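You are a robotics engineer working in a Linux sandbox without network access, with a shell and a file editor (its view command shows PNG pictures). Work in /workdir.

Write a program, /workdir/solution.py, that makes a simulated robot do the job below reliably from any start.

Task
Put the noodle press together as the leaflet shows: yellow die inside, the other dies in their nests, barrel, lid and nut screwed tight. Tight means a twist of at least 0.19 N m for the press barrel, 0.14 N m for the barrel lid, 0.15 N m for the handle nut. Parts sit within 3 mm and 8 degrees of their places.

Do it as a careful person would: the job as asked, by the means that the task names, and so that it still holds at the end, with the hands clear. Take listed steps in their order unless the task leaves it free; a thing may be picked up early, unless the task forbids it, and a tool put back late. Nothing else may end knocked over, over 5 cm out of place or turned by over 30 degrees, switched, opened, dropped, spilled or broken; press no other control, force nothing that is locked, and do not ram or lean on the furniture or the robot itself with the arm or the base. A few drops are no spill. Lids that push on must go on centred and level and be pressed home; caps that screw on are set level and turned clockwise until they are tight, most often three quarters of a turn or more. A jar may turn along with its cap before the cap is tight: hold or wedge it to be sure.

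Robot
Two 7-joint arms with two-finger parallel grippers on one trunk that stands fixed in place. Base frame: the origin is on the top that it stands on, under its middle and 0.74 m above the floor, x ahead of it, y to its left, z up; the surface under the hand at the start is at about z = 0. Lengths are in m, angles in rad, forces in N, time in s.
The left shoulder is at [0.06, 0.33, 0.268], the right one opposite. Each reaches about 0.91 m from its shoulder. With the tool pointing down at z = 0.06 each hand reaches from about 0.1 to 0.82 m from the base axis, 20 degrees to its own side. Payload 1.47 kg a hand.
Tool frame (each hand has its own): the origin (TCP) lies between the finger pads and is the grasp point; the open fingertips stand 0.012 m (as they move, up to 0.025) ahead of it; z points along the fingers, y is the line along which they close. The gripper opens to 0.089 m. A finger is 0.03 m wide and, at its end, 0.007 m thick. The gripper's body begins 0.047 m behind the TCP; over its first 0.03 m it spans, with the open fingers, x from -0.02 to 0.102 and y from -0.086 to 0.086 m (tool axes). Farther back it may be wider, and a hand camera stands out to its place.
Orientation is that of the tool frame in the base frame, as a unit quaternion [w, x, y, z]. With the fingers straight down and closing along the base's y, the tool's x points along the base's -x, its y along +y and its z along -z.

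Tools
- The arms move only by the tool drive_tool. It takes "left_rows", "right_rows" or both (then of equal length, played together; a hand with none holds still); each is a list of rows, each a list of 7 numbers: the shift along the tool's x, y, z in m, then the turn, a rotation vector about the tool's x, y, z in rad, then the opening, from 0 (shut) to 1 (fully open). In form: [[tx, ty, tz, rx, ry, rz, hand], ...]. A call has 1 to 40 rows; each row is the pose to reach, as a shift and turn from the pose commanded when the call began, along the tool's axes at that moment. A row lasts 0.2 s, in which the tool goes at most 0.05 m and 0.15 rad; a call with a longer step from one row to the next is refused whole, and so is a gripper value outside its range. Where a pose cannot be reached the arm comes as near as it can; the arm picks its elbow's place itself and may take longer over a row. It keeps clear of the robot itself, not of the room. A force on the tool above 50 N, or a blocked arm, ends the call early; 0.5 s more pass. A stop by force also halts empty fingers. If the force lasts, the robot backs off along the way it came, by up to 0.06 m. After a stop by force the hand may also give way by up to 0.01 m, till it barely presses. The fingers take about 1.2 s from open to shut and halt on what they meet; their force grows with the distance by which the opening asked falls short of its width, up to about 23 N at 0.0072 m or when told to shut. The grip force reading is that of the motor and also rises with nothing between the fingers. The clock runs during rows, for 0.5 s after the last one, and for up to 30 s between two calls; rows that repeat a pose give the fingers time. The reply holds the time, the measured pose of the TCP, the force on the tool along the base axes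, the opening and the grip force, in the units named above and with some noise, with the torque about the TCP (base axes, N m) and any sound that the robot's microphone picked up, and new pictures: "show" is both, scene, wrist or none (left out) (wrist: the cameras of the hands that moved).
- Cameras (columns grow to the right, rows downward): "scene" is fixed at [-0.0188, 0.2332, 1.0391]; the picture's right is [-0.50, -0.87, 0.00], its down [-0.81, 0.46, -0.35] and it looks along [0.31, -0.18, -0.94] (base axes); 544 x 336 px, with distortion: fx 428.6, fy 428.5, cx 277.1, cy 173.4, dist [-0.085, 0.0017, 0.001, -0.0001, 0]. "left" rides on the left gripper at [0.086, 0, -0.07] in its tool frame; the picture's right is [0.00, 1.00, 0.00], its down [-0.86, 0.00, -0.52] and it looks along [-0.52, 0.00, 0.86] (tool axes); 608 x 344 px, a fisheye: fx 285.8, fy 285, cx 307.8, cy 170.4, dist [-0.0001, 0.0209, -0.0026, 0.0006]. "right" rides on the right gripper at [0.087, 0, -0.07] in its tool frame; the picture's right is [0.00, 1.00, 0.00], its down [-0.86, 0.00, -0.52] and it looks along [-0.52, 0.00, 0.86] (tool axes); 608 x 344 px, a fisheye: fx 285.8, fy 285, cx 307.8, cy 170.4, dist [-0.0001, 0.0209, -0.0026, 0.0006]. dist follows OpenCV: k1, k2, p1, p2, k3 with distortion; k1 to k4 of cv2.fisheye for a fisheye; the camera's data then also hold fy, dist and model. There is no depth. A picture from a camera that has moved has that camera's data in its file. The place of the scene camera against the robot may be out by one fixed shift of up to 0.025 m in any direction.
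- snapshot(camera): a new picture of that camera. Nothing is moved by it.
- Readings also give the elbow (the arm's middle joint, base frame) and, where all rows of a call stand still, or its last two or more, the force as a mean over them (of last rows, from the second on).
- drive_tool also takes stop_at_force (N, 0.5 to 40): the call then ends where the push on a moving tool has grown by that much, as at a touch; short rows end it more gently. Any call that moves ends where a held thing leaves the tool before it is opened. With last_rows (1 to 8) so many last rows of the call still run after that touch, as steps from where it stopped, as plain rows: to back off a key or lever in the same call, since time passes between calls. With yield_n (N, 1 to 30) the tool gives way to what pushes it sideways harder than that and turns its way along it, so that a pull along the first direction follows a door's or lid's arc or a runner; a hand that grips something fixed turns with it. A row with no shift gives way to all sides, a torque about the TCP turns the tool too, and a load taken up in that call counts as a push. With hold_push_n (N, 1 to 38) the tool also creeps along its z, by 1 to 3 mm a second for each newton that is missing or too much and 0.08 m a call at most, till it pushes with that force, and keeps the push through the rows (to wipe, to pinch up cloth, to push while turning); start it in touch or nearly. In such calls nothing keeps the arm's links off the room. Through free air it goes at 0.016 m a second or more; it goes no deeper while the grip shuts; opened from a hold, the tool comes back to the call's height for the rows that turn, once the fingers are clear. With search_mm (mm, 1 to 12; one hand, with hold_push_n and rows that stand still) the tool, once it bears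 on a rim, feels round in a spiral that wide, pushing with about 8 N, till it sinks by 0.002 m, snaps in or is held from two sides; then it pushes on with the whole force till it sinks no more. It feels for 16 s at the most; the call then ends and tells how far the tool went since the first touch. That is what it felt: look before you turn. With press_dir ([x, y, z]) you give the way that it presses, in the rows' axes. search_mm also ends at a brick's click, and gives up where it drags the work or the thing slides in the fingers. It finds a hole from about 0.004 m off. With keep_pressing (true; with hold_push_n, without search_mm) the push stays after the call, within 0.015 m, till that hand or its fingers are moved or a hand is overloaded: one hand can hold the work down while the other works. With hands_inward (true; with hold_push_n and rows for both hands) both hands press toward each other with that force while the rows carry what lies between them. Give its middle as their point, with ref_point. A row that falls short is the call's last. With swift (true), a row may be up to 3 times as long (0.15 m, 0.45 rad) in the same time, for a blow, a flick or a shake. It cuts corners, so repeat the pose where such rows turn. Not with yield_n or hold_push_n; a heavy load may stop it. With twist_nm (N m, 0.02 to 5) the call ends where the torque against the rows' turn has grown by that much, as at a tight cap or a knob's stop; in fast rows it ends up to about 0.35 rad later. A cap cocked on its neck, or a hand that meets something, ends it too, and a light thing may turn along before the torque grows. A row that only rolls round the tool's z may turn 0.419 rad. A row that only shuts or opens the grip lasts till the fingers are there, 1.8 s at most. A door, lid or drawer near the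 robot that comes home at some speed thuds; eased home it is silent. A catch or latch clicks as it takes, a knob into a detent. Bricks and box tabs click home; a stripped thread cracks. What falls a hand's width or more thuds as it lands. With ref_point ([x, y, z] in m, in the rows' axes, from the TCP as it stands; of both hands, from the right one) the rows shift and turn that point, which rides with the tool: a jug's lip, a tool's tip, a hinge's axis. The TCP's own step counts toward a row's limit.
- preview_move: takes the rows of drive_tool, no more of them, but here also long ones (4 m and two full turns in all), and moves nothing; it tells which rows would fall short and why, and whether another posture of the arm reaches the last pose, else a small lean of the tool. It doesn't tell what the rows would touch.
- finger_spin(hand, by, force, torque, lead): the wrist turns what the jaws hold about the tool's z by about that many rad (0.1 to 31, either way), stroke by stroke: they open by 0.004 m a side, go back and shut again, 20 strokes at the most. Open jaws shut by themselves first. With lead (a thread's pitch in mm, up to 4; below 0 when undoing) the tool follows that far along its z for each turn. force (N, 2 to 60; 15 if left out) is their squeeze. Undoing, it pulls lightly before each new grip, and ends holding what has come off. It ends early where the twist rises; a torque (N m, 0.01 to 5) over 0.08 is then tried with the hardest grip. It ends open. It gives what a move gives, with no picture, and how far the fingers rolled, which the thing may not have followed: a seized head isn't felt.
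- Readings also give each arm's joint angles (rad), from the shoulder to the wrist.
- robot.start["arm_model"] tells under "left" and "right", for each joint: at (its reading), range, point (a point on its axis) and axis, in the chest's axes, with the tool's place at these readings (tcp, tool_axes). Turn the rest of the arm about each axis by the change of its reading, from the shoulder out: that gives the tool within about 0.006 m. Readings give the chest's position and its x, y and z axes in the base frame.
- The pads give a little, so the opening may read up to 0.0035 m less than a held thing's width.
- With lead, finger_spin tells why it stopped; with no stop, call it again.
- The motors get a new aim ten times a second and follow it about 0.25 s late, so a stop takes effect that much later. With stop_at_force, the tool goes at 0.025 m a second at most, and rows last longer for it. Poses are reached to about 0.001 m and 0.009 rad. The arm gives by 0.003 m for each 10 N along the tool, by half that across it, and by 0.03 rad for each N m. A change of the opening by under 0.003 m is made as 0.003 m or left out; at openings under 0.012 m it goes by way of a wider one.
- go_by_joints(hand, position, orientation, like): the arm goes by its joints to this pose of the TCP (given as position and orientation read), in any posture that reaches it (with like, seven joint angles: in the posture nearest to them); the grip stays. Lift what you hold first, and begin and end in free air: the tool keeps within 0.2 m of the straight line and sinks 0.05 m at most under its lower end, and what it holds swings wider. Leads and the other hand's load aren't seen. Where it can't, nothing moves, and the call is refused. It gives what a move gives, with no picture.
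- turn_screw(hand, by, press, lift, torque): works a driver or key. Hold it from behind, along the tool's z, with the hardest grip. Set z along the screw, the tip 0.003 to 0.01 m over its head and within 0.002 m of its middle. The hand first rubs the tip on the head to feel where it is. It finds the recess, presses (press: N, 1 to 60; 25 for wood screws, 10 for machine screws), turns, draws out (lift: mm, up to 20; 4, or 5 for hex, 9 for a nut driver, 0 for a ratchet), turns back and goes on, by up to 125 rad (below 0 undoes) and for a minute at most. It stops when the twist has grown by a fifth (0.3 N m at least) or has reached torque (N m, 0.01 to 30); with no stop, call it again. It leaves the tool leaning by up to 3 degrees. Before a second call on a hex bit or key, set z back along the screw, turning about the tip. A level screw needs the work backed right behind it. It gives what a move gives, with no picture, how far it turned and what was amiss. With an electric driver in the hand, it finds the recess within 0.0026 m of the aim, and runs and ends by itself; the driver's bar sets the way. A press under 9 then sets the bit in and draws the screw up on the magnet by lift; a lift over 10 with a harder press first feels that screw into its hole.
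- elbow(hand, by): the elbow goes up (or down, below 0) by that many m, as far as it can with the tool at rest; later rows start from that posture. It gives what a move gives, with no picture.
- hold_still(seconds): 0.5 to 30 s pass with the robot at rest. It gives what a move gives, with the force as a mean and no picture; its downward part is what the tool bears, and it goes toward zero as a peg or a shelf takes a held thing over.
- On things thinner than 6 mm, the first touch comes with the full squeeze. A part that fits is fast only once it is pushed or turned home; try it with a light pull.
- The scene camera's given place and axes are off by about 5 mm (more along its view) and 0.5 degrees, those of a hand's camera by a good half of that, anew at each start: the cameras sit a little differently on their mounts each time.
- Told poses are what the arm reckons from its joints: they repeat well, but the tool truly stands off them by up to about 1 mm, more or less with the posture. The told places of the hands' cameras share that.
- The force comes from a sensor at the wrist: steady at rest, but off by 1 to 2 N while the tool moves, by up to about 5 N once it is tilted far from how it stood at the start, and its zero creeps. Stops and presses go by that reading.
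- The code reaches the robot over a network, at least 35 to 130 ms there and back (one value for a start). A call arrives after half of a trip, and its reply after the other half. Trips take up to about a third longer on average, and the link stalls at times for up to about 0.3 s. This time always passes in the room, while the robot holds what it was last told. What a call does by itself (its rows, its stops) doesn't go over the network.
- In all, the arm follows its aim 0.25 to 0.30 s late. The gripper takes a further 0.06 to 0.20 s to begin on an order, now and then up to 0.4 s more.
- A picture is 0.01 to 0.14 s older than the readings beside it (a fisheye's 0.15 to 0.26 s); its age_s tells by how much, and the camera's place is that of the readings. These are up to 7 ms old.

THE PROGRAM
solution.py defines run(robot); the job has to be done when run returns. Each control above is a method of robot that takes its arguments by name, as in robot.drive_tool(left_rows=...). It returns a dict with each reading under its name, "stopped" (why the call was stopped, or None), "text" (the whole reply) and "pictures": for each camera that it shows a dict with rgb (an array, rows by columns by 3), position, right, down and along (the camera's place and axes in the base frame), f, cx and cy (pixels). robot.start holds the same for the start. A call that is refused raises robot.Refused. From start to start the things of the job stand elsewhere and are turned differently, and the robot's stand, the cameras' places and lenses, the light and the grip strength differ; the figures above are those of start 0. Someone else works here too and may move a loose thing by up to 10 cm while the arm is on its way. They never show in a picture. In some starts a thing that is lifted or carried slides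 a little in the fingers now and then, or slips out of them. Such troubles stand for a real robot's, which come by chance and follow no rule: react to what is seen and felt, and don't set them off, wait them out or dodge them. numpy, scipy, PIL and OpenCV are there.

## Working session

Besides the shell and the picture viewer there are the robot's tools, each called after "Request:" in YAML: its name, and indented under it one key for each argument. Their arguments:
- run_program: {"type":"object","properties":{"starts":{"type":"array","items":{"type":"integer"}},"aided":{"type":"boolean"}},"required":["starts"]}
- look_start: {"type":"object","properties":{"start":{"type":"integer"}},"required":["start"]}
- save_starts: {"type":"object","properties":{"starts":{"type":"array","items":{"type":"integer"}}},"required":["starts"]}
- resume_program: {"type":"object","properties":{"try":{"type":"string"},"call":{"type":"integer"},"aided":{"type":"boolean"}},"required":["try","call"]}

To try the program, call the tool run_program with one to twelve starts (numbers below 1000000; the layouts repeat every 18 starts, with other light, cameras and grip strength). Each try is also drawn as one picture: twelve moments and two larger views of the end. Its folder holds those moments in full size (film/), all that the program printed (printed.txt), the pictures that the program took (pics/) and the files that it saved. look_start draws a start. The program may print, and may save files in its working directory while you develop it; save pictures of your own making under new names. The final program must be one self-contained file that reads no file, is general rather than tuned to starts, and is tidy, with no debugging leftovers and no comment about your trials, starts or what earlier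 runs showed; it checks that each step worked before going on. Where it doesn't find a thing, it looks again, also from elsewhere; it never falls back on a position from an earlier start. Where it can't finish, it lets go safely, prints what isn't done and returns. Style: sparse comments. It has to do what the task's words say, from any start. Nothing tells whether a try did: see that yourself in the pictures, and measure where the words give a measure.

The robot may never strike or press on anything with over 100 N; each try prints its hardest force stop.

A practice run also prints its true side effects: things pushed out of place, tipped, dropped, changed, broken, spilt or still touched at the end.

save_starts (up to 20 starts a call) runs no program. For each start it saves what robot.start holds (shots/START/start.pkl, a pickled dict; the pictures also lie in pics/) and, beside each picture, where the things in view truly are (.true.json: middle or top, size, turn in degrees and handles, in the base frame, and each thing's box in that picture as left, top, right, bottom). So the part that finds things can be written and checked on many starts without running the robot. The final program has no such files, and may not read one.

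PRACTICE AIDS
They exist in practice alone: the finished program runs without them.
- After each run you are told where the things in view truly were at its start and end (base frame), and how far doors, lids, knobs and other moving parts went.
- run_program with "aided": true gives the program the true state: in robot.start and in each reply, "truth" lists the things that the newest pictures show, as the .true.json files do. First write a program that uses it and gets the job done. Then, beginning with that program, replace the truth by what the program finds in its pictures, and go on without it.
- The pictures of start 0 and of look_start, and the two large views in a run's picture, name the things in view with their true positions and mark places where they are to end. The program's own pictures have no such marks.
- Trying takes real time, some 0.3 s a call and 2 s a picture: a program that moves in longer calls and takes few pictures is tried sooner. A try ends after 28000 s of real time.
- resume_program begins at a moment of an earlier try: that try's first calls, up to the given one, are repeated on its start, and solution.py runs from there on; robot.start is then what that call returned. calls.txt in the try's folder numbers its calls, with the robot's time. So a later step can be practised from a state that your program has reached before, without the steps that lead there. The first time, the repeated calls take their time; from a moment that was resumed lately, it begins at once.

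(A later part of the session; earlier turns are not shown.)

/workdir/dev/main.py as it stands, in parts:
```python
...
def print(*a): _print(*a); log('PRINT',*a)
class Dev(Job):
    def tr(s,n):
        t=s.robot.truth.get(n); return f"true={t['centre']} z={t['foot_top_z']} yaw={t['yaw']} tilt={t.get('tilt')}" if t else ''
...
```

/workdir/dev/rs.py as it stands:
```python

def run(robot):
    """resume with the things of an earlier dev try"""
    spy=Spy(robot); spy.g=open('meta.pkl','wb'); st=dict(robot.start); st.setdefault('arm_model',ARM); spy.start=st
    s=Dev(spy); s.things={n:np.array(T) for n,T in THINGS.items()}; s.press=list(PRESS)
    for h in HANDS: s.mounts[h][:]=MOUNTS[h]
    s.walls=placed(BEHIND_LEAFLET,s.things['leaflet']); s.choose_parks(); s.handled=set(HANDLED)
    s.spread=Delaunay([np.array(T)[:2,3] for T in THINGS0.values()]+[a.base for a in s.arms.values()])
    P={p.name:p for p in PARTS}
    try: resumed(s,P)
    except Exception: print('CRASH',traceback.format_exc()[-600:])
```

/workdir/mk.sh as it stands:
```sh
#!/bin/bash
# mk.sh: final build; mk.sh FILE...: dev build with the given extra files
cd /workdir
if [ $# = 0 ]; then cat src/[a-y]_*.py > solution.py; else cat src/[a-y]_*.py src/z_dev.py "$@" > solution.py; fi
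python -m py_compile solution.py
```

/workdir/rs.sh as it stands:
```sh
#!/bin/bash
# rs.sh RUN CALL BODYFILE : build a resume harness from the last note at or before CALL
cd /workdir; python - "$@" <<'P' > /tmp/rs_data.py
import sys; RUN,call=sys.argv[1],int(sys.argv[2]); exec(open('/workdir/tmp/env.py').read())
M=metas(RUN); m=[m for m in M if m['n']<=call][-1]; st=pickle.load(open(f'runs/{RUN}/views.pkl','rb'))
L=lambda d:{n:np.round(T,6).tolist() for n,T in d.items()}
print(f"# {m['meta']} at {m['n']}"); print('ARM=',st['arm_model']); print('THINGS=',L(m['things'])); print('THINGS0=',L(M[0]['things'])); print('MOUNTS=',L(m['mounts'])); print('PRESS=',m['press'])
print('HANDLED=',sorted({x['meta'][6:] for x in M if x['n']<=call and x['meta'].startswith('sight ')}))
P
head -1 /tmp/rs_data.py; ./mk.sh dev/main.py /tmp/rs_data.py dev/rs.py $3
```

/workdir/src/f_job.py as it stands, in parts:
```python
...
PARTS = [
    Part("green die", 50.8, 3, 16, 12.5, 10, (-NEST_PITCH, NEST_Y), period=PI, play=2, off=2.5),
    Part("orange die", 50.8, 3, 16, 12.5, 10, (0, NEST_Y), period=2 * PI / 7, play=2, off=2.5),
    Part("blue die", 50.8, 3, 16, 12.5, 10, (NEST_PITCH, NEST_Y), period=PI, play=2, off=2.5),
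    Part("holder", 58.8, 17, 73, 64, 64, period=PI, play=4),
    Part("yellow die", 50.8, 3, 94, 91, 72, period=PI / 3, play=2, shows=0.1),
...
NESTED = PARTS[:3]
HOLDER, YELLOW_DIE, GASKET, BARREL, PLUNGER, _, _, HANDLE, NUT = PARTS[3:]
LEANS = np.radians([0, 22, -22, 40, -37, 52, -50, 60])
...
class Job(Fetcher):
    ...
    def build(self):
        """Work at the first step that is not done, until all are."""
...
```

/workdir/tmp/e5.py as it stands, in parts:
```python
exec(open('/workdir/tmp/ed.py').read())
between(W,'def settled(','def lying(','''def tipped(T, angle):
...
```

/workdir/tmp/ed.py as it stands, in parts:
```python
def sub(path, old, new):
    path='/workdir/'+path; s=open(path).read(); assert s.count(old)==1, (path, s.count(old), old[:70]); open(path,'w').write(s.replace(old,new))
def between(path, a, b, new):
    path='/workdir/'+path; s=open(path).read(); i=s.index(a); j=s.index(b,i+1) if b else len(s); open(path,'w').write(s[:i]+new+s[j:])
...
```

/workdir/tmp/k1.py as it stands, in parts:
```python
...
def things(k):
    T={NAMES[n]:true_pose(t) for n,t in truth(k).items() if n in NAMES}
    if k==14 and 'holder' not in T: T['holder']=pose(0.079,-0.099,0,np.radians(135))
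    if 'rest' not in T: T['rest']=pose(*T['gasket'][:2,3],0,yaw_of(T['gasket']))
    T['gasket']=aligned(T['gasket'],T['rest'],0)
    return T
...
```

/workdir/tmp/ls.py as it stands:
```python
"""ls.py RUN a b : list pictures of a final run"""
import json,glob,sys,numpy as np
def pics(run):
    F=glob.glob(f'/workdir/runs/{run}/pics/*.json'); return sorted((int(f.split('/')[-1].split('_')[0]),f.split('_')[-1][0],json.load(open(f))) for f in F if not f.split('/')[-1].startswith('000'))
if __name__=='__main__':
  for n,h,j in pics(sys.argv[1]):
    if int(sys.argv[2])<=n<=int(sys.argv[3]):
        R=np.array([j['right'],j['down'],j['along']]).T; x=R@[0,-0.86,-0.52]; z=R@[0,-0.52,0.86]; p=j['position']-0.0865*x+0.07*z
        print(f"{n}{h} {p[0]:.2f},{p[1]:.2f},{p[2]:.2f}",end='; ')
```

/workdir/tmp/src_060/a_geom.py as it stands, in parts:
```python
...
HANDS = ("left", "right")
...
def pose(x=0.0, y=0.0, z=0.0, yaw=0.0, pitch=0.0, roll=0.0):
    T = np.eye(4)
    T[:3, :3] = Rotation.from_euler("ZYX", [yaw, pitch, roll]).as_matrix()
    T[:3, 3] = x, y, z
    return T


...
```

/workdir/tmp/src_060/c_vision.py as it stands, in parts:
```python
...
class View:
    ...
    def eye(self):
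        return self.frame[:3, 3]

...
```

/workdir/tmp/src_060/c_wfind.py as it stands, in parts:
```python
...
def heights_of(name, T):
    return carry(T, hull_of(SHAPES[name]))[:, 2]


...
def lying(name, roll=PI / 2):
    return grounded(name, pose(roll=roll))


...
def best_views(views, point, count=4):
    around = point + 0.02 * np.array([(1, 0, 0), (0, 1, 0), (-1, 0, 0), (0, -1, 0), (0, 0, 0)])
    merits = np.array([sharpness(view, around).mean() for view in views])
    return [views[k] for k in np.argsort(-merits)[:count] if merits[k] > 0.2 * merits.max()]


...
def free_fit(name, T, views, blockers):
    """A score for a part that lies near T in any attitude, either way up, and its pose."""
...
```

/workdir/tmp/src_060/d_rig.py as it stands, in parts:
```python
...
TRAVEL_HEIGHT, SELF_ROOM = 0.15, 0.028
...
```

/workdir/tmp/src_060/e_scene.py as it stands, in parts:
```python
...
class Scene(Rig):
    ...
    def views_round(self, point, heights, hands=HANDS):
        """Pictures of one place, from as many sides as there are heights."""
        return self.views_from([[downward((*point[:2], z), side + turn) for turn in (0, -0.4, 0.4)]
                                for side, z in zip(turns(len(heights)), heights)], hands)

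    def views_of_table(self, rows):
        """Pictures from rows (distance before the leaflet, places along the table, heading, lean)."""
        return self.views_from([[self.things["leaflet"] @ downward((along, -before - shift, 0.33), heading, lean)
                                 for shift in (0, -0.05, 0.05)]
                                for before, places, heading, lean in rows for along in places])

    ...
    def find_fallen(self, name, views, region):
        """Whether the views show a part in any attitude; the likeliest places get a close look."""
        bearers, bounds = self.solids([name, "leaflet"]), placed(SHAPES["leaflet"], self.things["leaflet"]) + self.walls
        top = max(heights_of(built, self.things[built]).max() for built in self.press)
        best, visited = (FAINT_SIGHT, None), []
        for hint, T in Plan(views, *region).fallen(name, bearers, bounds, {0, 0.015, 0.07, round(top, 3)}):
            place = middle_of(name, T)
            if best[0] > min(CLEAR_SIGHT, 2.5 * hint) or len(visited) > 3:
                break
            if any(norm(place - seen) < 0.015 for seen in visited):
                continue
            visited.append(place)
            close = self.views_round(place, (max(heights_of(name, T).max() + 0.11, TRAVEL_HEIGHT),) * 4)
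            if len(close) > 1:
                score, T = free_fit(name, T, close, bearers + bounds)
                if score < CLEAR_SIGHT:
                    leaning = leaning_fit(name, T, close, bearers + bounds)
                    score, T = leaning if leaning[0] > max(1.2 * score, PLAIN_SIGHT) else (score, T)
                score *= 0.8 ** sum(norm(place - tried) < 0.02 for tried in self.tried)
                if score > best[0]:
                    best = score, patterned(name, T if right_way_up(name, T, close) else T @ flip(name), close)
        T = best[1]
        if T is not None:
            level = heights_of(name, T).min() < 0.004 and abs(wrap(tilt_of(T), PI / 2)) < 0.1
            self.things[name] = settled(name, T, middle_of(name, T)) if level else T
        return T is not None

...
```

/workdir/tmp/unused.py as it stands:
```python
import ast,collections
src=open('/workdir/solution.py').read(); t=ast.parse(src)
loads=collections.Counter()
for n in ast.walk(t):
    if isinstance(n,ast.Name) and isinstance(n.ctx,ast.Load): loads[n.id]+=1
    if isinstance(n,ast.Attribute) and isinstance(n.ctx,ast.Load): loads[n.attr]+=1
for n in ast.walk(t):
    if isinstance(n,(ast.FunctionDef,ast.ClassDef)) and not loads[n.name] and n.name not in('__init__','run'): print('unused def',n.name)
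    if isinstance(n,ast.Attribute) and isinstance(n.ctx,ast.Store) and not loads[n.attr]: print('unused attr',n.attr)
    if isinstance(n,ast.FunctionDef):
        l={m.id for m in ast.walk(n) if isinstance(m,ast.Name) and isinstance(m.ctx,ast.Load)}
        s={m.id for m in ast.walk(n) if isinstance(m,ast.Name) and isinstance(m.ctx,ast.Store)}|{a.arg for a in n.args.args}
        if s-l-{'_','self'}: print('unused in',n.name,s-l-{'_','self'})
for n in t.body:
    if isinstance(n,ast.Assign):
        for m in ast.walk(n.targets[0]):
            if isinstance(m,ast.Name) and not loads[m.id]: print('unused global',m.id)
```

```bash
cd /workdir && cat > /tmp/e.py <<'E'
exec(open('/workdir/tmp/ed.py').read())
between(E,'            close = self.views_round(place, (max(heights_of(name, T).max() + 0.11','                score, T = free_fit(name, T, close','''            close = self.close_views(place, max(heights_of(name, T).max() + 0.11, TRAVEL_HEIGHT))
            close += best_views(views, place) if len(close) < 2 else []
            if close:
''')
sub(E,'    def views_of_table(self, rows):','''    def close_views(self, point, height):
        """Pictures of one place from all round; from higher up where the arms have no room."""
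        views = []
        for rise in (0, 0.06, 0.12):
            views += self.views_round(point, (height + rise,) * 4) if len(views) < 2 else []
        return views

    def views_of_table(self, rows):''')
sub(F,'HOLDER, YELLOW_DIE, GASKET, BARREL, PLUNGER, _, _, HANDLE, NUT = PARTS[3:]','HOLDER, YELLOW_DIE, GASKET, BARREL, PLUNGER, HANDLE, NUT = *PARTS[3:8], *PARTS[10:]')
E
python /tmp/e.py; sed -n '/    def find_fallen/,/    def find_again/p' src/e_scene.py; ls runs/063_start1022/pics | grep png | awk -F_ '$1>0 && $1<=104' | wc -l; sed -n '76,96p' runs/063_start1022/calls.txt | awk '{printf "%s:%s:%s ",$1,$2,substr($4,1,2)}'
cat > /tmp/body.py <<'E'
def resumed(s,P):
    for h in HANDS: s.mounts[h][:]=np.eye(4)
    s.things['green die']=pose(0.09,-0.07); s.things['barrel']=pose(0.414,-0.059,0,np.radians(43))@lying('barrel'); s.handled={'green die'}
    s.attempts[PARTS[0]]=9
    del PARTS[1:]
    real=s.mount
    def mount(p): s.attempt-=8; return real(p)
    s.mount=mount
    s.build(); print('green',s.tr('green die'))
E
./rs.sh 056_start140 69 /tmp/body.py
```

```text
    def find_fallen(self, name, views, region):
        """Whether the views show a part in any attitude; the likeliest places get a close look."""
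        bearers, bounds = self.solids([name, "leaflet"]), placed(SHAPES["leaflet"], self.things["leaflet"]) + self.walls
        top = max(heights_of(built, self.things[built]).max() for built in self.press)
        best, visited = (FAINT_SIGHT, None), []
        for hint, T in Plan(views, *region).fallen(name, bearers, bounds, {0, 0.015, 0.07, round(top, 3)}):
            place = middle_of(name, T)
            if best[0] > min(CLEAR_SIGHT, 2.5 * hint) or len(visited) > 3:
                break
            if any(norm(place - seen) < 0.015 for seen in visited):
                continue
            visited.append(place)
            close = self.close_views(place, max(heights_of(name, T).max() + 0.11, TRAVEL_HEIGHT))
            close += best_views(views, place) if len(close) < 2 else []
            if close:
                score, T = free_fit(name, T, close, bearers + bounds)
                if score < CLEAR_SIGHT:
                    leaning = leaning_fit(name, T, close, bearers + bounds)
                    score, T = leaning if leaning[0] > max(1.2 * score, PLAIN_SIGHT) else (score, T)
                score *= 0.8 ** sum(norm(place - tried) < 0.02 for tried in self.tried)
                if score > best[0]:
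                    best = score, patterned(name, T if right_way_up(name, T, close) else T @ flip(name), close)
        T = best[1]
        if T is not None:
            level = heights_of(name, T).min() < 0.004 and abs(wrap(tilt_of(T), PI / 2)) < 0.1
            self.things[name] = settled(name, T, middle_of(name, T)) if level else T
        return T is not None

    def find_again(self, name, finders, views=()):
21
76:183.6:go 77:184.9:go 78:185.8:dr 79:191.3:dr 80:192.9:dr 81:195.1:dr 82:197.0:dr 83:198.8:dr 84:209.3:go 85:212.3:go 86:214.4:go 87:215.9:go 88:216.7:dr 89:219.4:go 90:220.2:dr 91:222.4:go 92:223.2:dr 93:226.5:go 94:227.9:go 95:229.4:go 96:231.6:go # place green die at 69
```

```bash
cd /workdir && sed -i "s/^    s.attempts\[PARTS\[0\]\]=9/    s.calibrate('left'); s.calibrate('right'); s.attempts[PARTS[0]]=9/" /tmp/body.py && ./rs.sh 056_start140 69 /tmp/body.py
```

```text
# place green die at 69
```

Request:
resume_program:
  try: "063_start1022"
  call: 88
  aided: true

```text
start 1022: the program ran to its end; ended at 823 s after 288 calls; force stops 0; side effects: none; picture: runs/064_start1022/film.png
truly, at the start (base frame, m): press stand middle [0.266, -0.186, 0.04], turned 74.0 degrees; thin noodle die middle [0.281, 0.091, 0.005], turned -179.0 degrees; flat noodle die middle [-0.037, -0.171, 0.005], turned 129.0 degrees; thick noodle die middle [0.149, 0.015, 0.005], turned -143.0 degrees; wide noodle die middle [0.034, 0.183, 0.005], turned 170.0 degrees; die holder middle [0.079, -0.099, 0.015], turned 135.0 degrees; barrel gasket middle [0.116, 0.11, 0.017], turned -48.0 degrees; press plunger middle [0.48, -0.21, 0.066], turned -125.0 degrees; buffer ring middle [0.387, -0.432, 0.006], turned -56.0 degrees; press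 handle middle [0.581, -0.169, 0.008], turned -87.0 degrees; press barrel middle [0.414, -0.059, 0.028], turned 43.0 degrees; barrel lid middle [0.599, -0.525, 0.009], turned 69.0 degrees; handle nut middle [0.316, -0.4, 0.009], turned 98.0 degrees; leaflet middle [0.578, 0.078, 0.133], turned -44.0 degrees
truly, at the end (base frame, m): press stand middle [0.266, -0.186, 0.04], turned 74.0 degrees; thin noodle die middle [0.281, 0.091, 0.005], turned -179.0 degrees; flat noodle die middle [0.296, -0.261, 0.015], turned -107.0 degrees; thick noodle die middle [0.149, 0.015, 0.005], turned -143.0 degrees; wide noodle die middle [0.034, 0.183, 0.005], turned 170.0 degrees; die holder middle [0.079, -0.099, 0.015], turned 135.0 degrees; press plunger middle [0.48, -0.21, 0.066], turned -125.0 degrees; buffer ring middle [0.387, -0.432, 0.006], turned -56.0 degrees; press handle middle [0.581, -0.169, 0.008], turned -87.0 degrees; press barrel middle [0.414, -0.059, 0.028], turned 43.0 degrees; barrel lid middle [0.599, -0.525, 0.009], turned 69.0 degrees; handle nut middle [0.316, -0.4, 0.009], turned 98.0 degrees; leaflet middle [0.578, 0.078, 0.133], turned -44.0 degrees; wooden rest middle [0.116, 0.11, 0.007], turned -48.0 degrees
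the green die lies the other way up
green true=[0.296, -0.261, 0.015] z=[0.01, 0.019] yaw=-107.0 tilt=0
```

```bash
cd /workdir && ./mk.sh && python tmp/unused.py; awk 'length>120' solution.py | wc -l; grep -cE "pickle|truth|/tmp|TODO" solution.py; cp solution.py tmp/solution_065.py
```

```text
0
0
```

Request:
run_program:
  starts: [1024,1025,1026,1027,1028,1029]

```text
start 1024: the program ran to its end; ended at 2210 s after 830 calls; force stops 0; side effects: none; picture: runs/065_start1024/film.png
truly, at the start (base frame, m): press stand middle [0.419, 0.187, 0.04], turned -71.0 degrees; thin noodle die middle [0.51, 0.379, 0.005], turned 77.0 degrees; flat noodle die middle [0.232, 0.198, 0.005], turned -87.0 degrees; thick noodle die middle [0.379, 0.371, 0.005], turned 79.0 degrees; wide noodle die middle [0.47, 0.514, 0.005], turned 41.0 degrees; die holder middle [0.147, 0.459, 0.015], turned -59.0 degrees; barrel gasket middle [0.322, 0.539, 0.017], turned -102.0 degrees; press plunger middle [0.519, 0.016, 0.066], turned 169.0 degrees; buffer ring middle [0.209, -0.172, 0.006], turned 154.0 degrees; press handle middle [0.313, -0.281, 0.008], turned -163.0 degrees; press barrel middle [0.152, -0.026, 0.028], turned -42.0 degrees; barrel lid middle [0.424, -0.164, 0.009], turned 34.0 degrees; handle nut middle [0.359, -0.011, 0.009], turned -124.0 degrees; leaflet middle [0.665, 0.13, 0.133], turned -89.0 degrees; wooden rest middle [0.322, 0.539, 0.007], turned -102.0 degrees
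truly, at the end (base frame, m): press stand middle [0.419, 0.187, 0.04], turned -71.0 degrees; flat noodle die middle [0.352, 0.231, 0.015], turned -69.0 degrees; thick noodle die middle [0.372, 0.17, 0.015], turned -175.0 degrees; wide noodle die middle [0.394, 0.11, 0.015], turned 111.0 degrees; die holder middle [0.453, 0.2, 0.079], turned 109.0 degrees; buffer ring middle [0.453, 0.2, 0.177], turned 158.0 degrees; press handle middle [0.453, 0.2, 0.195], turned 109.0 degrees; press barrel middle [0.453, 0.2, 0.126], turned -172.0 degrees; barrel lid middle [0.453, 0.2, 0.162], turned -143.0 degrees; wooden rest middle [0.322, 0.539, 0.007], turned -102.0 degrees
the barrel slipped out
the plunger slipped out
the lid slipped out
the lid slipped out
the press is put together

start 1025: the program ran to its end; ended at 1732 s after 616 calls; force stops 0; side effects: none; picture: runs/065_start1025/film.png
truly, at the start (base frame, m): press stand middle [0.374, -0.18, 0.04], turned 28.0 degrees; thin noodle die middle [0.414, 0.341, 0.005], turned -77.0 degrees; flat noodle die middle [0.501, 0.068, 0.005], turned 135.0 degrees; thick noodle die middle [0.237, 0.086, 0.005], turned -25.0 degrees; wide noodle die middle [0.459, 0.178, 0.005], turned 66.0 degrees; die holder middle [0.359, 0.038, 0.015], turned 145.0 degrees; barrel gasket middle [0.284, 0.201, 0.017], turned -73.0 degrees; press plunger middle [0.295, -0.499, 0.066], turned 39.0 degrees; buffer ring middle [0.177, -0.463, 0.006], turned 151.0 degrees; press handle middle [0.538, -0.543, 0.008], turned 17.0 degrees; press barrel middle [0.21, -0.391, 0.028], turned -11.0 degrees; barrel lid middle [0.144, -0.163, 0.009], turned -40.0 degrees; handle nut middle [0.144, -0.254, 0.009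], turned 141.0 degrees; leaflet middle [0.636, -0.213, 0.133], turned -93.0 degrees; wooden rest middle [0.284, 0.201, 0.007], turned -73.0 degrees
truly, at the end (base frame, m): press stand middle [0.374, -0.18, 0.04], turned 28.0 degrees; flat noodle die middle [0.34, -0.253, 0.015], turned 30.0 degrees; thick noodle die middle [0.396, -0.223, 0.015], turned 131.0 degrees; wide noodle die middle [0.453, -0.194, 0.015], turned 28.0 degrees; die holder middle [0.357, -0.148, 0.079], turned -152.0 degrees; buffer ring middle [0.357, -0.148, 0.177], turned 85.0 degrees; press handle middle [0.357, -0.149, 0.195], turned 28.0 degrees; press barrel middle [0.357, -0.148, 0.126], turned 81.0 degrees; barrel lid middle [0.357, -0.148, 0.162], turned -154.0 degrees; handle nut middle [0.357, -0.149, 0.211], turned -12.0 degrees
the right hand cannot bring the barrel to its place
the press is put together

start 1026: the program ran to its end; ended at 1559 s after 584 calls; force stops 0; side effects: none; picture: runs/065_start1026/film.png
truly, at the start (base frame, m): press stand middle [0.276, 0.064, 0.04], turned -133.0 degrees; thin noodle die middle [0.057, 0.157, 0.005], turned 178.0 degrees; flat noodle die middle [0.369, 0.261, 0.005], turned 116.0 degrees; thick noodle die middle [0.282, 0.278, 0.005], turned -124.0 degrees; wide noodle die middle [0.234, 0.434, 0.005], turned 2.0 degrees; die holder middle [0.479, 0.348, 0.015], turned -105.0 degrees; barrel gasket middle [0.332, 0.397, 0.017], turned -83.0 degrees; press plunger middle [0.219, -0.152, 0.066], turned 110.0 degrees; buffer ring middle [0.067, 0.068, 0.006], turned -14.0 degrees; press handle middle [0.353, -0.167, 0.008], turned 106.0 degrees; press barrel middle [0.229, -0.331, 0.028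], turned 21.0 degrees; barrel lid middle [0.225, -0.446, 0.009], turned 164.0 degrees; handle nut middle [0.116, -0.126, 0.009], turned 63.0 degrees; leaflet middle [0.538, 0.001, 0.133], turned -93.0 degrees; wooden rest middle [0.332, 0.397, 0.007], turned -83.0 degrees
truly, at the end (base frame, m): press stand middle [0.276, 0.064, 0.04], turned -133.0 degrees; flat noodle die middle [0.283, 0.145, 0.015], turned 46.0 degrees; thick noodle die middle [0.24, 0.098, 0.015], turned 30.0 degrees; wide noodle die middle [0.197, 0.051, 0.015], turned -132.0 degrees; die holder middle [0.303, 0.039, 0.079], turned 48.0 degrees; buffer ring middle [0.303, 0.039, 0.177], turned -178.0 degrees; press handle middle [0.303, 0.04, 0.195], turned -133.0 degrees; press barrel middle [0.303, 0.039, 0.126], turned -116.0 degrees; barrel lid middle [0.303, 0.039, 0.162], turned -169.0 degrees; handle nut middle [0.303, 0.04, 0.211], turned -98.0 degrees
the press is put together

start 1027: the program ran to its end; ended at 1609 s after 573 calls; force stops 0; side effects: none; picture: runs/065_start1027/film.png
truly, at the start (base frame, m): press stand middle [0.375, -0.225, 0.04], turned 82.0 degrees; thin noodle die middle [0.142, -0.035, 0.005], turned -112.0 degrees; flat noodle die middle [0.521, 0.119, 0.005], turned 45.0 degrees; thick noodle die middle [0.476, 0.029, 0.005], turned -89.0 degrees; wide noodle die middle [0.242, 0.018, 0.005], turned -143.0 degrees; die holder middle [0.354, 0.033, 0.015], turned -142.0 degrees; barrel gasket middle [0.332, 0.181, 0.017], turned -85.0 degrees; press plunger middle [0.551, -0.578, 0.066], turned -91.0 degrees; buffer ring middle [0.085, -0.582, 0.006], turned 120.0 degrees; press handle middle [0.332, -0.57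, 0.008], turned -45.0 degrees; press barrel middle [0.32, -0.423, 0.028], turned -157.0 degrees; barrel lid middle [0.369, -0.722, 0.009], turned -109.0 degrees; handle nut middle [0.467, -0.429, 0.009], turned -30.0 degrees; wooden rest middle [0.332, 0.181, 0.007], turned -85.0 degrees; leaflet middle [0.636, -0.266, 0.133], turned -91.0 degrees
truly, at the end (base frame, m): press stand middle [0.375, -0.225, 0.04], turned 82.0 degrees; flat noodle die middle [0.414, -0.295, 0.015], turned -98.0 degrees; thick noodle die middle [0.423, -0.232, 0.015], turned 83.0 degrees; wide noodle die middle [0.432, -0.168, 0.015], turned -98.0 degrees; die holder middle [0.339, -0.22, 0.079], turned 83.0 degrees; buffer ring middle [0.339, -0.221, 0.177], turned 145.0 degrees; press handle middle [0.339, -0.221, 0.195], turned 82.0 degrees; press barrel middle [0.339, -0.22, 0.126], turned 98.0 degrees; barrel lid middle [0.339, -0.22, 0.162], turned 141.0 degrees; handle nut middle [0.339, -0.221, 0.211], turned 57.0 degrees
the yellow die is not where it was
no free way for the right arm
the press is put together

start 1028: the program ran to its end; ended at 1585 s after 567 calls; force stops 0; side effects: none; picture: runs/065_start1028/film.png
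truly, at the start (base frame, m): press stand middle [0.247, -0.212, 0.04], turned 93.0 degrees; thin noodle die middle [0.287, 0.189, 0.005], turned -58.0 degrees; flat noodle die middle [0.44, -0.173, 0.005], turned -7.0 degrees; thick noodle die middle [0.232, 0.312, 0.005], turned 70.0 degrees; wide noodle die middle [0.408, -0.068, 0.005], turned 95.0 degrees; die holder middle [0.39, 0.054, 0.015], turned 114.0 degrees; barrel gasket middle [0.488, 0.109, 0.017], turned -86.0 degrees; press plunger middle [0.125, -0.434, 0.066], turned -27.0 degrees; buffer ring middle [0.476, -0.483, 0.006], turned -125.0 degrees; press handle middle [0.369, -0.424, 0.008], turned 31.0 degrees; press barrel middle [0.445, -0.26, 0.028], turned 96.0 degrees; barrel lid middle [0.235, 0.0, 0.009], turned -83.0 degrees; handle nut middle [0.487, -0.409, 0.009], turned -74.0 degrees; leaflet middle [0.649, -0.096, 0.133], turned -92.0 degrees; wooden rest middle [0.488, 0.109, 0.007], turned -86.0 degrees
truly, at the end (base frame, m): press stand middle [0.247, -0.212, 0.04], turned 93.0 degrees; flat noodle die middle [0.298, -0.274, 0.015], turned 92.0 degrees; thick noodle die middle [0.295, -0.21, 0.015], turned -69.0 degrees; wide noodle die middle [0.293, -0.146, 0.015], turned 93.0 degrees; die holder middle [0.209, -0.213, 0.079], turned 93.0 degrees; buffer ring middle [0.209, -0.213, 0.177], turned -30.0 degrees; press handle middle [0.209, -0.213, 0.195], turned -87.0 degrees; press barrel middle [0.209, -0.213, 0.126], turned 133.0 degrees; barrel lid middle [0.209, -0.213, 0.162], turned -80.0 degrees; handle nut middle [0.209, -0.213, 0.211], turned 115.0 degrees
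the plunger slipped out
the nut is not where it was
the press is put together

start 1029: the program ran to its end; ended at 1491 s after 548 calls; force stops 0; side effects: none; picture: runs/065_start1029/film.png
truly, at the start (base frame, m): press stand middle [0.351, 0.105, 0.04], turned -162.0 degrees; thin noodle die middle [0.328, 0.279, 0.005], turned -120.0 degrees; flat noodle die middle [0.162, 0.052, 0.005], turned -161.0 degrees; thick noodle die middle [0.178, 0.294, 0.005], turned 81.0 degrees; wide noodle die middle [0.482, 0.31, 0.005], turned -83.0 degrees; die holder middle [0.445, 0.458, 0.015], turned -175.0 degrees; barrel gasket middle [0.269, 0.398, 0.017], turned -63.0 degrees; press plunger middle [0.159, -0.295, 0.066], turned -62.0 degrees; buffer ring middle [0.39, -0.364, 0.006], turned 45.0 degrees; press handle middle [0.53, -0.384, 0.008], turned -153.0 degrees; press barrel middle [0.259, -0.186, 0.028], turned 68.0 degrees; barrel lid middle [0.156, -0.202, 0.009], turned -68.0 degrees; handle nut middle [0.381, -0.249, 0.009], turned 154.0 degrees; leaflet middle [0.596, 0.019, 0.133], turned -91.0 degrees; wooden rest middle [0.269, 0.398, 0.007], turned -63.0 degrees
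truly, at the end (base frame, m): press stand middle [0.352, 0.106, 0.04], turned -162.0 degrees; flat noodle die middle [0.398, 0.171, 0.015], turned -161.0 degrees; thick noodle die middle [0.337, 0.151, 0.015], turned -111.0 degrees; wide noodle die middle [0.276, 0.132, 0.015], turned 19.0 degrees; die holder middle [0.362, 0.07, 0.079], turned -164.0 degrees; press handle middle [0.362, 0.069, 0.195], turned -163.0 degrees; press barrel middle [0.362, 0.07, 0.126], turned 80.0 degrees; barrel lid middle [0.362, 0.07, 0.162], turned 171.0 degrees; handle nut middle [0.362, 0.069, 0.211], turned 147.0 degrees
the press is put together
```

```bash
cd /workdir && cmp solution.py tmp/solution_065.py && echo same && wc -l solution.py
```

```text
same
1989 solution.py
```

Request:
run_program:
  starts: [1030,1031,1032,1033,1034,1035]

```text
start 1030: the program ran to its end; ended at 1497 s after 527 calls; force stops 0; side effects: none; picture: runs/066_start1030/film.png
truly, at the start (base frame, m): press stand middle [0.257, -0.144, 0.04], turned -19.0 degrees; thin noodle die middle [0.246, 0.265, 0.005], turned 47.0 degrees; flat noodle die middle [0.447, -0.089, 0.005], turned 145.0 degrees; thick noodle die middle [0.188, 0.066, 0.005], turned -106.0 degrees; wide noodle die middle [0.486, 0.003, 0.005], turned 140.0 degrees; die holder middle [0.301, 0.067, 0.015], turned 175.0 degrees; barrel gasket middle [0.35, 0.252, 0.017], turned -93.0 degrees; press plunger middle [0.243, -0.562, 0.066], turned 165.0 degrees; buffer ring middle [0.35, -0.419, 0.006], turned -38.0 degrees; press handle middle [0.472, -0.495, 0.008], turned 94.0 degrees; press barrel middle [0.356, -0.51, 0.028], turned -135.0 degrees; barrel lid middle [0.188, -0.32,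 0.009], turned 51.0 degrees; handle nut middle [0.305, -0.305, 0.009], turned 60.0 degrees; leaflet middle [0.652, -0.212, 0.133], turned -93.0 degrees; wooden rest middle [0.35, 0.252, 0.007], turned -93.0 degrees
truly, at the end (base frame, m): press stand middle [0.257, -0.144, 0.04], turned -19.0 degrees; flat noodle die middle [0.181, -0.169, 0.015], turned 160.0 degrees; thick noodle die middle [0.242, -0.189, 0.015], turned 83.0 degrees; wide noodle die middle [0.302, -0.21, 0.015], turned 158.0 degrees; die holder middle [0.269, -0.109, 0.079], turned 161.0 degrees; press handle middle [0.27, -0.109, 0.195], turned 161.0 degrees; barrel lid middle [0.269, -0.109, 0.162], turned -170.0 degrees; handle nut middle [0.27, -0.109, 0.211], turned 172.0 degrees
the press is put together

start 1031: the program ran to its end; ended at 1624 s after 595 calls; force stops 0; side effects: none; picture: runs/066_start1031/film.png
truly, at the start (base frame, m): press stand middle [0.332, 0.057, 0.04], turned 174.0 degrees; thin noodle die middle [0.514, 0.279, 0.005], turned 144.0 degrees; flat noodle die middle [0.163, -0.037, 0.005], turned 54.0 degrees; thick noodle die middle [0.397, 0.229, 0.005], turned -102.0 degrees; wide noodle die middle [0.128, 0.139, 0.005], turned 69.0 degrees; die holder middle [0.173, 0.389, 0.015], turned 11.0 degrees; barrel gasket middle [0.419, 0.406, 0.017], turned -94.0 degrees; press plunger middle [0.112, -0.151, 0.066], turned -83.0 degrees; buffer ring middle [0.249, -0.41, 0.006], turned 111.0 degrees; press handle middle [0.417, -0.265, 0.008], turned -46.0 degrees; press barrel middle [0.3, -0.168, 0.028], turned 67.0 degrees; barrel lid middle [0.184, -0.326, 0.009], turned -57.0 degrees; handle nut middle [0.306, -0.279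, 0.009], turned -53.0 degrees; leaflet middle [0.608, -0.004, 0.133], turned -89.0 degrees; wooden rest middle [0.419, 0.406, 0.007], turned -94.0 degrees
truly, at the end (base frame, m): press stand middle [0.332, 0.057, 0.04], turned 174.0 degrees; flat noodle die middle [0.402, 0.098, 0.015], turned -7.0 degrees; thick noodle die middle [0.337, 0.106, 0.015], turned -32.0 degrees; wide noodle die middle [0.274, 0.113, 0.015], turned 174.0 degrees; die holder middle [0.327, 0.021, 0.079], turned 173.0 degrees; press handle middle [0.327, 0.021, 0.195], turned 175.0 degrees; press barrel middle [0.327, 0.021, 0.126], turned -58.0 degrees; barrel lid middle [0.327, 0.021, 0.162], turned -85.0 degrees; handle nut middle [0.327, 0.021, 0.211], turned -98.0 degrees
the press is put together

start 1032: the program ran to its end; ended at 1686 s after 612 calls; force stops 0; side effects: none; picture: runs/066_start1032/film.png
truly, at the start (base frame, m): press stand middle [0.407, -0.14, 0.04], turned -17.0 degrees; thin noodle die middle [0.368, 0.118, 0.005], turned -178.0 degrees; flat noodle die middle [0.597, 0.255, 0.005], turned 61.0 degrees; thick noodle die middle [0.299, 0.04, 0.005], turned 95.0 degrees; wide noodle die middle [0.374, 0.206, 0.005], turned 52.0 degrees; die holder middle [0.19, 0.117, 0.015], turned 1.0 degrees; barrel gasket middle [0.343, 0.354, 0.017], turned -127.0 degrees; press plunger middle [0.497, -0.398, 0.066], turned 5.0 degrees; buffer ring middle [0.21, -0.191, 0.006], turned -177.0 degrees; press handle middle [0.219, -0.448, 0.008], turned -57.0 degrees; press barrel middle [0.197, -0.12, 0.028], turned 0.0 degrees; barrel lid middle [0.191, -0.267, 0.009], turned 24.0 degrees; handle nut middle [0.41, -0.388, 0.009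], turned -13.0 degrees; leaflet middle [0.653, -0.091, 0.133], turned -87.0 degrees; wooden rest middle [0.343, 0.354, 0.007], turned -127.0 degrees
truly, at the end (base frame, m): press stand middle [0.407, -0.14, 0.04], turned -17.0 degrees; flat noodle die middle [0.331, -0.167, 0.015], turned -21.0 degrees; thick noodle die middle [0.392, -0.186, 0.015], turned -172.0 degrees; wide noodle die middle [0.454, -0.206, 0.015], turned -15.0 degrees; die holder middle [0.418, -0.106, 0.079], turned -17.0 degrees; buffer ring middle [0.418, -0.106, 0.177], turned 54.0 degrees; press handle middle [0.418, -0.105, 0.195], turned 162.0 degrees; press barrel middle [0.418, -0.106, 0.126], turned 154.0 degrees; barrel lid middle [0.418, -0.106, 0.162], turned 45.0 degrees; handle nut middle [0.418, -0.105, 0.211], turned -74.0 degrees
the yellow die does not seem to sit in its place
the lid is not where it was
the press is put together

start 1033: the program ran to its end; ended at 1414 s after 511 calls; force stops 0; side effects: none; picture: runs/066_start1033/film.png
truly, at the start (base frame, m): press stand middle [0.215, 0.014, 0.04], turned 100.0 degrees; thin noodle die middle [0.239, 0.266, 0.005], turned 131.0 degrees; flat noodle die middle [0.36, 0.389, 0.005], turned 78.0 degrees; thick noodle die middle [0.24, 0.557, 0.005], turned 166.0 degrees; wide noodle die middle [0.452, 0.095, 0.005], turned 149.0 degrees; die holder middle [0.43, 0.228, 0.015], turned -151.0 degrees; barrel gasket middle [0.474, 0.513, 0.017], turned -72.0 degrees; press plunger middle [0.328, -0.399, 0.066], turned 173.0 degrees; buffer ring middle [0.174, -0.168, 0.006], turned -12.0 degrees; press handle middle [0.323, -0.209, 0.008], turned -120.0 degrees; press barrel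 middle [0.42, -0.017, 0.028], turned 154.0 degrees; barrel lid middle [0.51, -0.208, 0.009], turned -124.0 degrees; handle nut middle [0.493, -0.128, 0.009], turned -158.0 degrees; leaflet middle [0.641, 0.106, 0.133], turned -94.0 degrees; wooden rest middle [0.474, 0.513, 0.007], turned -72.0 degrees
truly, at the end (base frame, m): press stand middle [0.215, 0.014, 0.04], turned 100.0 degrees; flat noodle die middle [0.274, -0.039, 0.015], turned 101.0 degrees; thick noodle die middle [0.263, 0.023, 0.015], turned 99.0 degrees; wide noodle die middle [0.252, 0.086, 0.015], turned -79.0 degrees; die holder middle [0.179, 0.007, 0.079], turned -78.0 degrees; buffer ring middle [0.178, 0.007, 0.177], turned -52.0 degrees; press handle middle [0.178, 0.007, 0.195], turned -79.0 degrees; press barrel middle [0.179, 0.007, 0.126], turned -82.0 degrees; barrel lid middle [0.179, 0.007, 0.162], turned -158.0 degrees; handle nut middle [0.178, 0.007, 0.211], turned -171.0 degrees
the gasket does not seem to sit in its place
the press is put together

start 1034: the program ran to its end; ended at 1663 s after 631 calls; force stops 0; side effects: none; picture: runs/066_start1034/film.png
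truly, at the start (base frame, m): press stand middle [0.281, 0.013, 0.04], turned 60.0 degrees; thin noodle die middle [0.103, 0.167, 0.005], turned 134.0 degrees; flat noodle die middle [0.341, 0.532, 0.005], turned -151.0 degrees; thick noodle die middle [0.236, 0.272, 0.005], turned 172.0 degrees; wide noodle die middle [0.551, 0.373, 0.005], turned 97.0 degrees; die holder middle [0.232, 0.423, 0.015], turned 163.0 degrees; barrel gasket middle [0.348, 0.331, 0.017], turned -104.0 degrees; press plunger middle [0.387, -0.25, 0.066], turned 173.0 degrees; buffer ring middle [0.189, -0.197, 0.006], turned 172.0 degrees; press handle middle [0.242, -0.34, 0.008], turned 18.0 degrees; press barrel middle [0.473, -0.039, 0.028], turned 111.0 degrees; barrel lid middle [0.398, -0.373, 0.009], turned -1.0 degrees; handle nut middle [0.324, -0.233, 0.009], turned 51.0 degrees; leaflet middle [0.657, 0.069, 0.133], turned -89.0 degrees; wooden rest middle [0.348, 0.331, 0.007], turned -104.0 degrees
truly, at the end (base frame, m): press stand middle [0.281, 0.013, 0.04], turned 60.0 degrees; flat noodle die middle [0.292, -0.067, 0.015], turned 61.0 degrees; thick noodle die middle [0.324, -0.011, 0.015], turned -94.0 degrees; wide noodle die middle [0.355, 0.045, 0.015], turned 62.0 degrees; die holder middle [0.25, 0.032, 0.079], turned 61.0 degrees; buffer ring middle [0.25, 0.032, 0.177], turned 21.0 degrees; press handle middle [0.25, 0.032, 0.195], turned 60.0 degrees; press barrel middle [0.25, 0.032, 0.126], turned -55.0 degrees; barrel lid middle [0.25, 0.032, 0.162], turned 20.0 degrees; handle nut middle [0.25, 0.032, 0.211], turned 89.0 degrees
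the green die slipped out
the green die slipped out
the press is put together

start 1035: the program ran to its end; ended at 1427 s after 511 calls; force stops 0; side effects: none; picture: runs/066_start1035/film.png
truly, at the start (base frame, m): press stand middle [0.385, -0.06, 0.04], turned 43.0 degrees; thin noodle die middle [0.179, 0.111, 0.005], turned 56.0 degrees; flat noodle die middle [0.115, -0.136, 0.005], turned 92.0 degrees; thick noodle die middle [0.206, -0.285, 0.005], turned -80.0 degrees; wide noodle die middle [0.404, -0.245, 0.005], turned -44.0 degrees; die holder middle [0.238, 0.019, 0.015], turned -36.0 degrees; barrel gasket middle [0.157, 0.216, 0.017], turned -30.0 degrees; press plunger middle [0.388, -0.355, 0.066], turned -50.0 degrees; buffer ring middle [0.297, -0.433, 0.006], turned -156.0 degrees; press handle middle [0.551, -0.568, 0.008], turned 38.0 degrees; press barrel middle [0.607, -0.208, 0.028], turned -101.0 degrees; barrel lid middle [0.706, -0.312, 0.009], turned 129.0 degrees; handle nut middle [0.466, -0.284, 0.009], turned -67.0 degrees; leaflet middle [0.533, 0.11, 0.133], turned -45.0 degrees
truly, at the end (base frame, m): press stand middle [0.385, -0.06, 0.04], turned 43.0 degrees; flat noodle die middle [0.371, -0.139, 0.015], turned 43.0 degrees; thick noodle die middle [0.418, -0.096, 0.015], turned -11.0 degrees; wide noodle die middle [0.466, -0.053, 0.015], turned -138.0 degrees; die holder middle [0.359, -0.034, 0.079], turned -137.0 degrees; buffer ring middle [0.359, -0.034, 0.177], turned -123.0 degrees; press handle middle [0.359, -0.034, 0.195], turned 42.0 degrees; press barrel middle [0.359, -0.034, 0.126], turned -116.0 degrees; barrel lid middle [0.359, -0.034, 0.162], turned -158.0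 degrees; handle nut middle [0.359, -0.034, 0.211], turned 170.0 degrees
the press is put together
```

```bash
cd /workdir && cat tmp/hid.py && timeout 200 python tmp/hid.py 065_start1024:0.419:0.187:-71 065_start1025:0.374:-0.18:28 065_start1026:0.276:0.064:-133 065_start1027:0.375:-0.225:82 065_start1028:0.247:-0.212:93 065_start1029:0.352:0.106:-162 && cp tmp/a.png tmp/hid065.png; timeout 200 python tmp/hid.py 066_start1030:0.257:-0.144:-19 066_start1031:0.332:0.057:174 066_start1032:0.407:-0.14:-17 066_start1033:0.215:0.014:100 066_start1034:0.281:0.013:60 066_start1035:0.385:-0.06:43 && cp tmp/a.png tmp/hid066.png; for s in 1030 1031 1032 1033 1034 1035; do echo == $s; cat runs/066_start$s/printed.txt; done
```

```text
"""hid.py RUN:x:y:yaw .. : gasket check, plunger check, last nest view (stand middle and yaw)"""
import sys; sys.path.insert(0,'/workdir/tmp')
from ls import *; from cp import *
ims=[]
for a in sys.argv[1:]:
    run,x,y,yaw=a.split(':'); c=np.array([float(x),float(y)]); t=np.radians(float(yaw)); v=np.array([-np.sin(t),np.cos(t)])
    ax=c+0.037*v; nest=c-0.049*v
    P=[]
    for n,h,j in pics(run):
        R=np.array([j['right'],j['down'],j['along']]).T; P.append((n,j['position']-0.0865*(R@[0,-0.86,-0.52])+0.07*(R@[0,-0.52,0.86])))
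    sp=[int(l.split()[0]) for l in open(f'/workdir/runs/{run}/calls.txt') if 'finger_spin' in l]
    g=[sp[0]]+[b for a_,b in zip(sp,sp[1:]) if b-a_>12]
    over=[(n,p) for n,p in P if np.linalg.norm(p[:2]-ax)<0.035]
    gas=[n for n,p in over if p[2]<0.19][-1]
    lid=[n for n,p in over if n>gas and 0.27<p[2]<0.29 and any(gas<m<n and q[2]>0.31 for m,q in over)][0]
    pl=[n for n,p in over if n<lid and p[2]>0.31][-1]
    ne=[n for n,p in P if n>over[-1][0] and np.linalg.norm(p[:2]-nest)<0.02]
    ims+=[crop(run,gas,(*ax,0.085),0.045),crop(run,pl,(*ax,0.14),0.055),crop(run,ne[0],(*nest,0.015),0.1)]
    print(run,g,len(sp),gas,pl,ne)
save(ims,6)
065_start1024 [346, 656, 756] 41 245 596 [878, 888, 891, 893]
065_start1025 [311, 385, 534] 44 233 404 [662, 664, 666, 675]
065_start1026 [287, 387, 511] 43 274 380 [629, 633, 635, 638]
065_start1027 [329, 405, 505] 42 309 426 [625, 628, 630, 632]
065_start1028 [251, 367, 492] 44 230 381 [614, 616, 618, 620]
065_start1029 [281, 373, 478] 44 261 391 [595, 598, 600, 602]
066_start1030 [239, 343, 455] 44 221 327 [572, 574, 576, 578]
066_start1031 [277, 374, 518] 44 257 371 [638, 647, 649, 651]
066_start1032 [261, 392, 532] 43 244 348 [662, 664, 666, 668]
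066_start1033 [271, 336, 442] 44 235 359 [559, 562, 564, 566]
066_start1034 [381, 444, 556] 42 367 471 [672, 681, 685, 688]
066_start1035 [254, 332, 436] 44 239 345 [551, 553, 563, 565]
== 1030
the press is put together
== 1031
the press is put together
== 1032
the yellow die does not seem to sit in its place
the lid is not where it was
the press is put together
== 1033
the gasket does not seem to sit in its place
the press is put together
== 1034
the green die slipped out
the green die slipped out
the press is put together
== 1035
the press is put together
```

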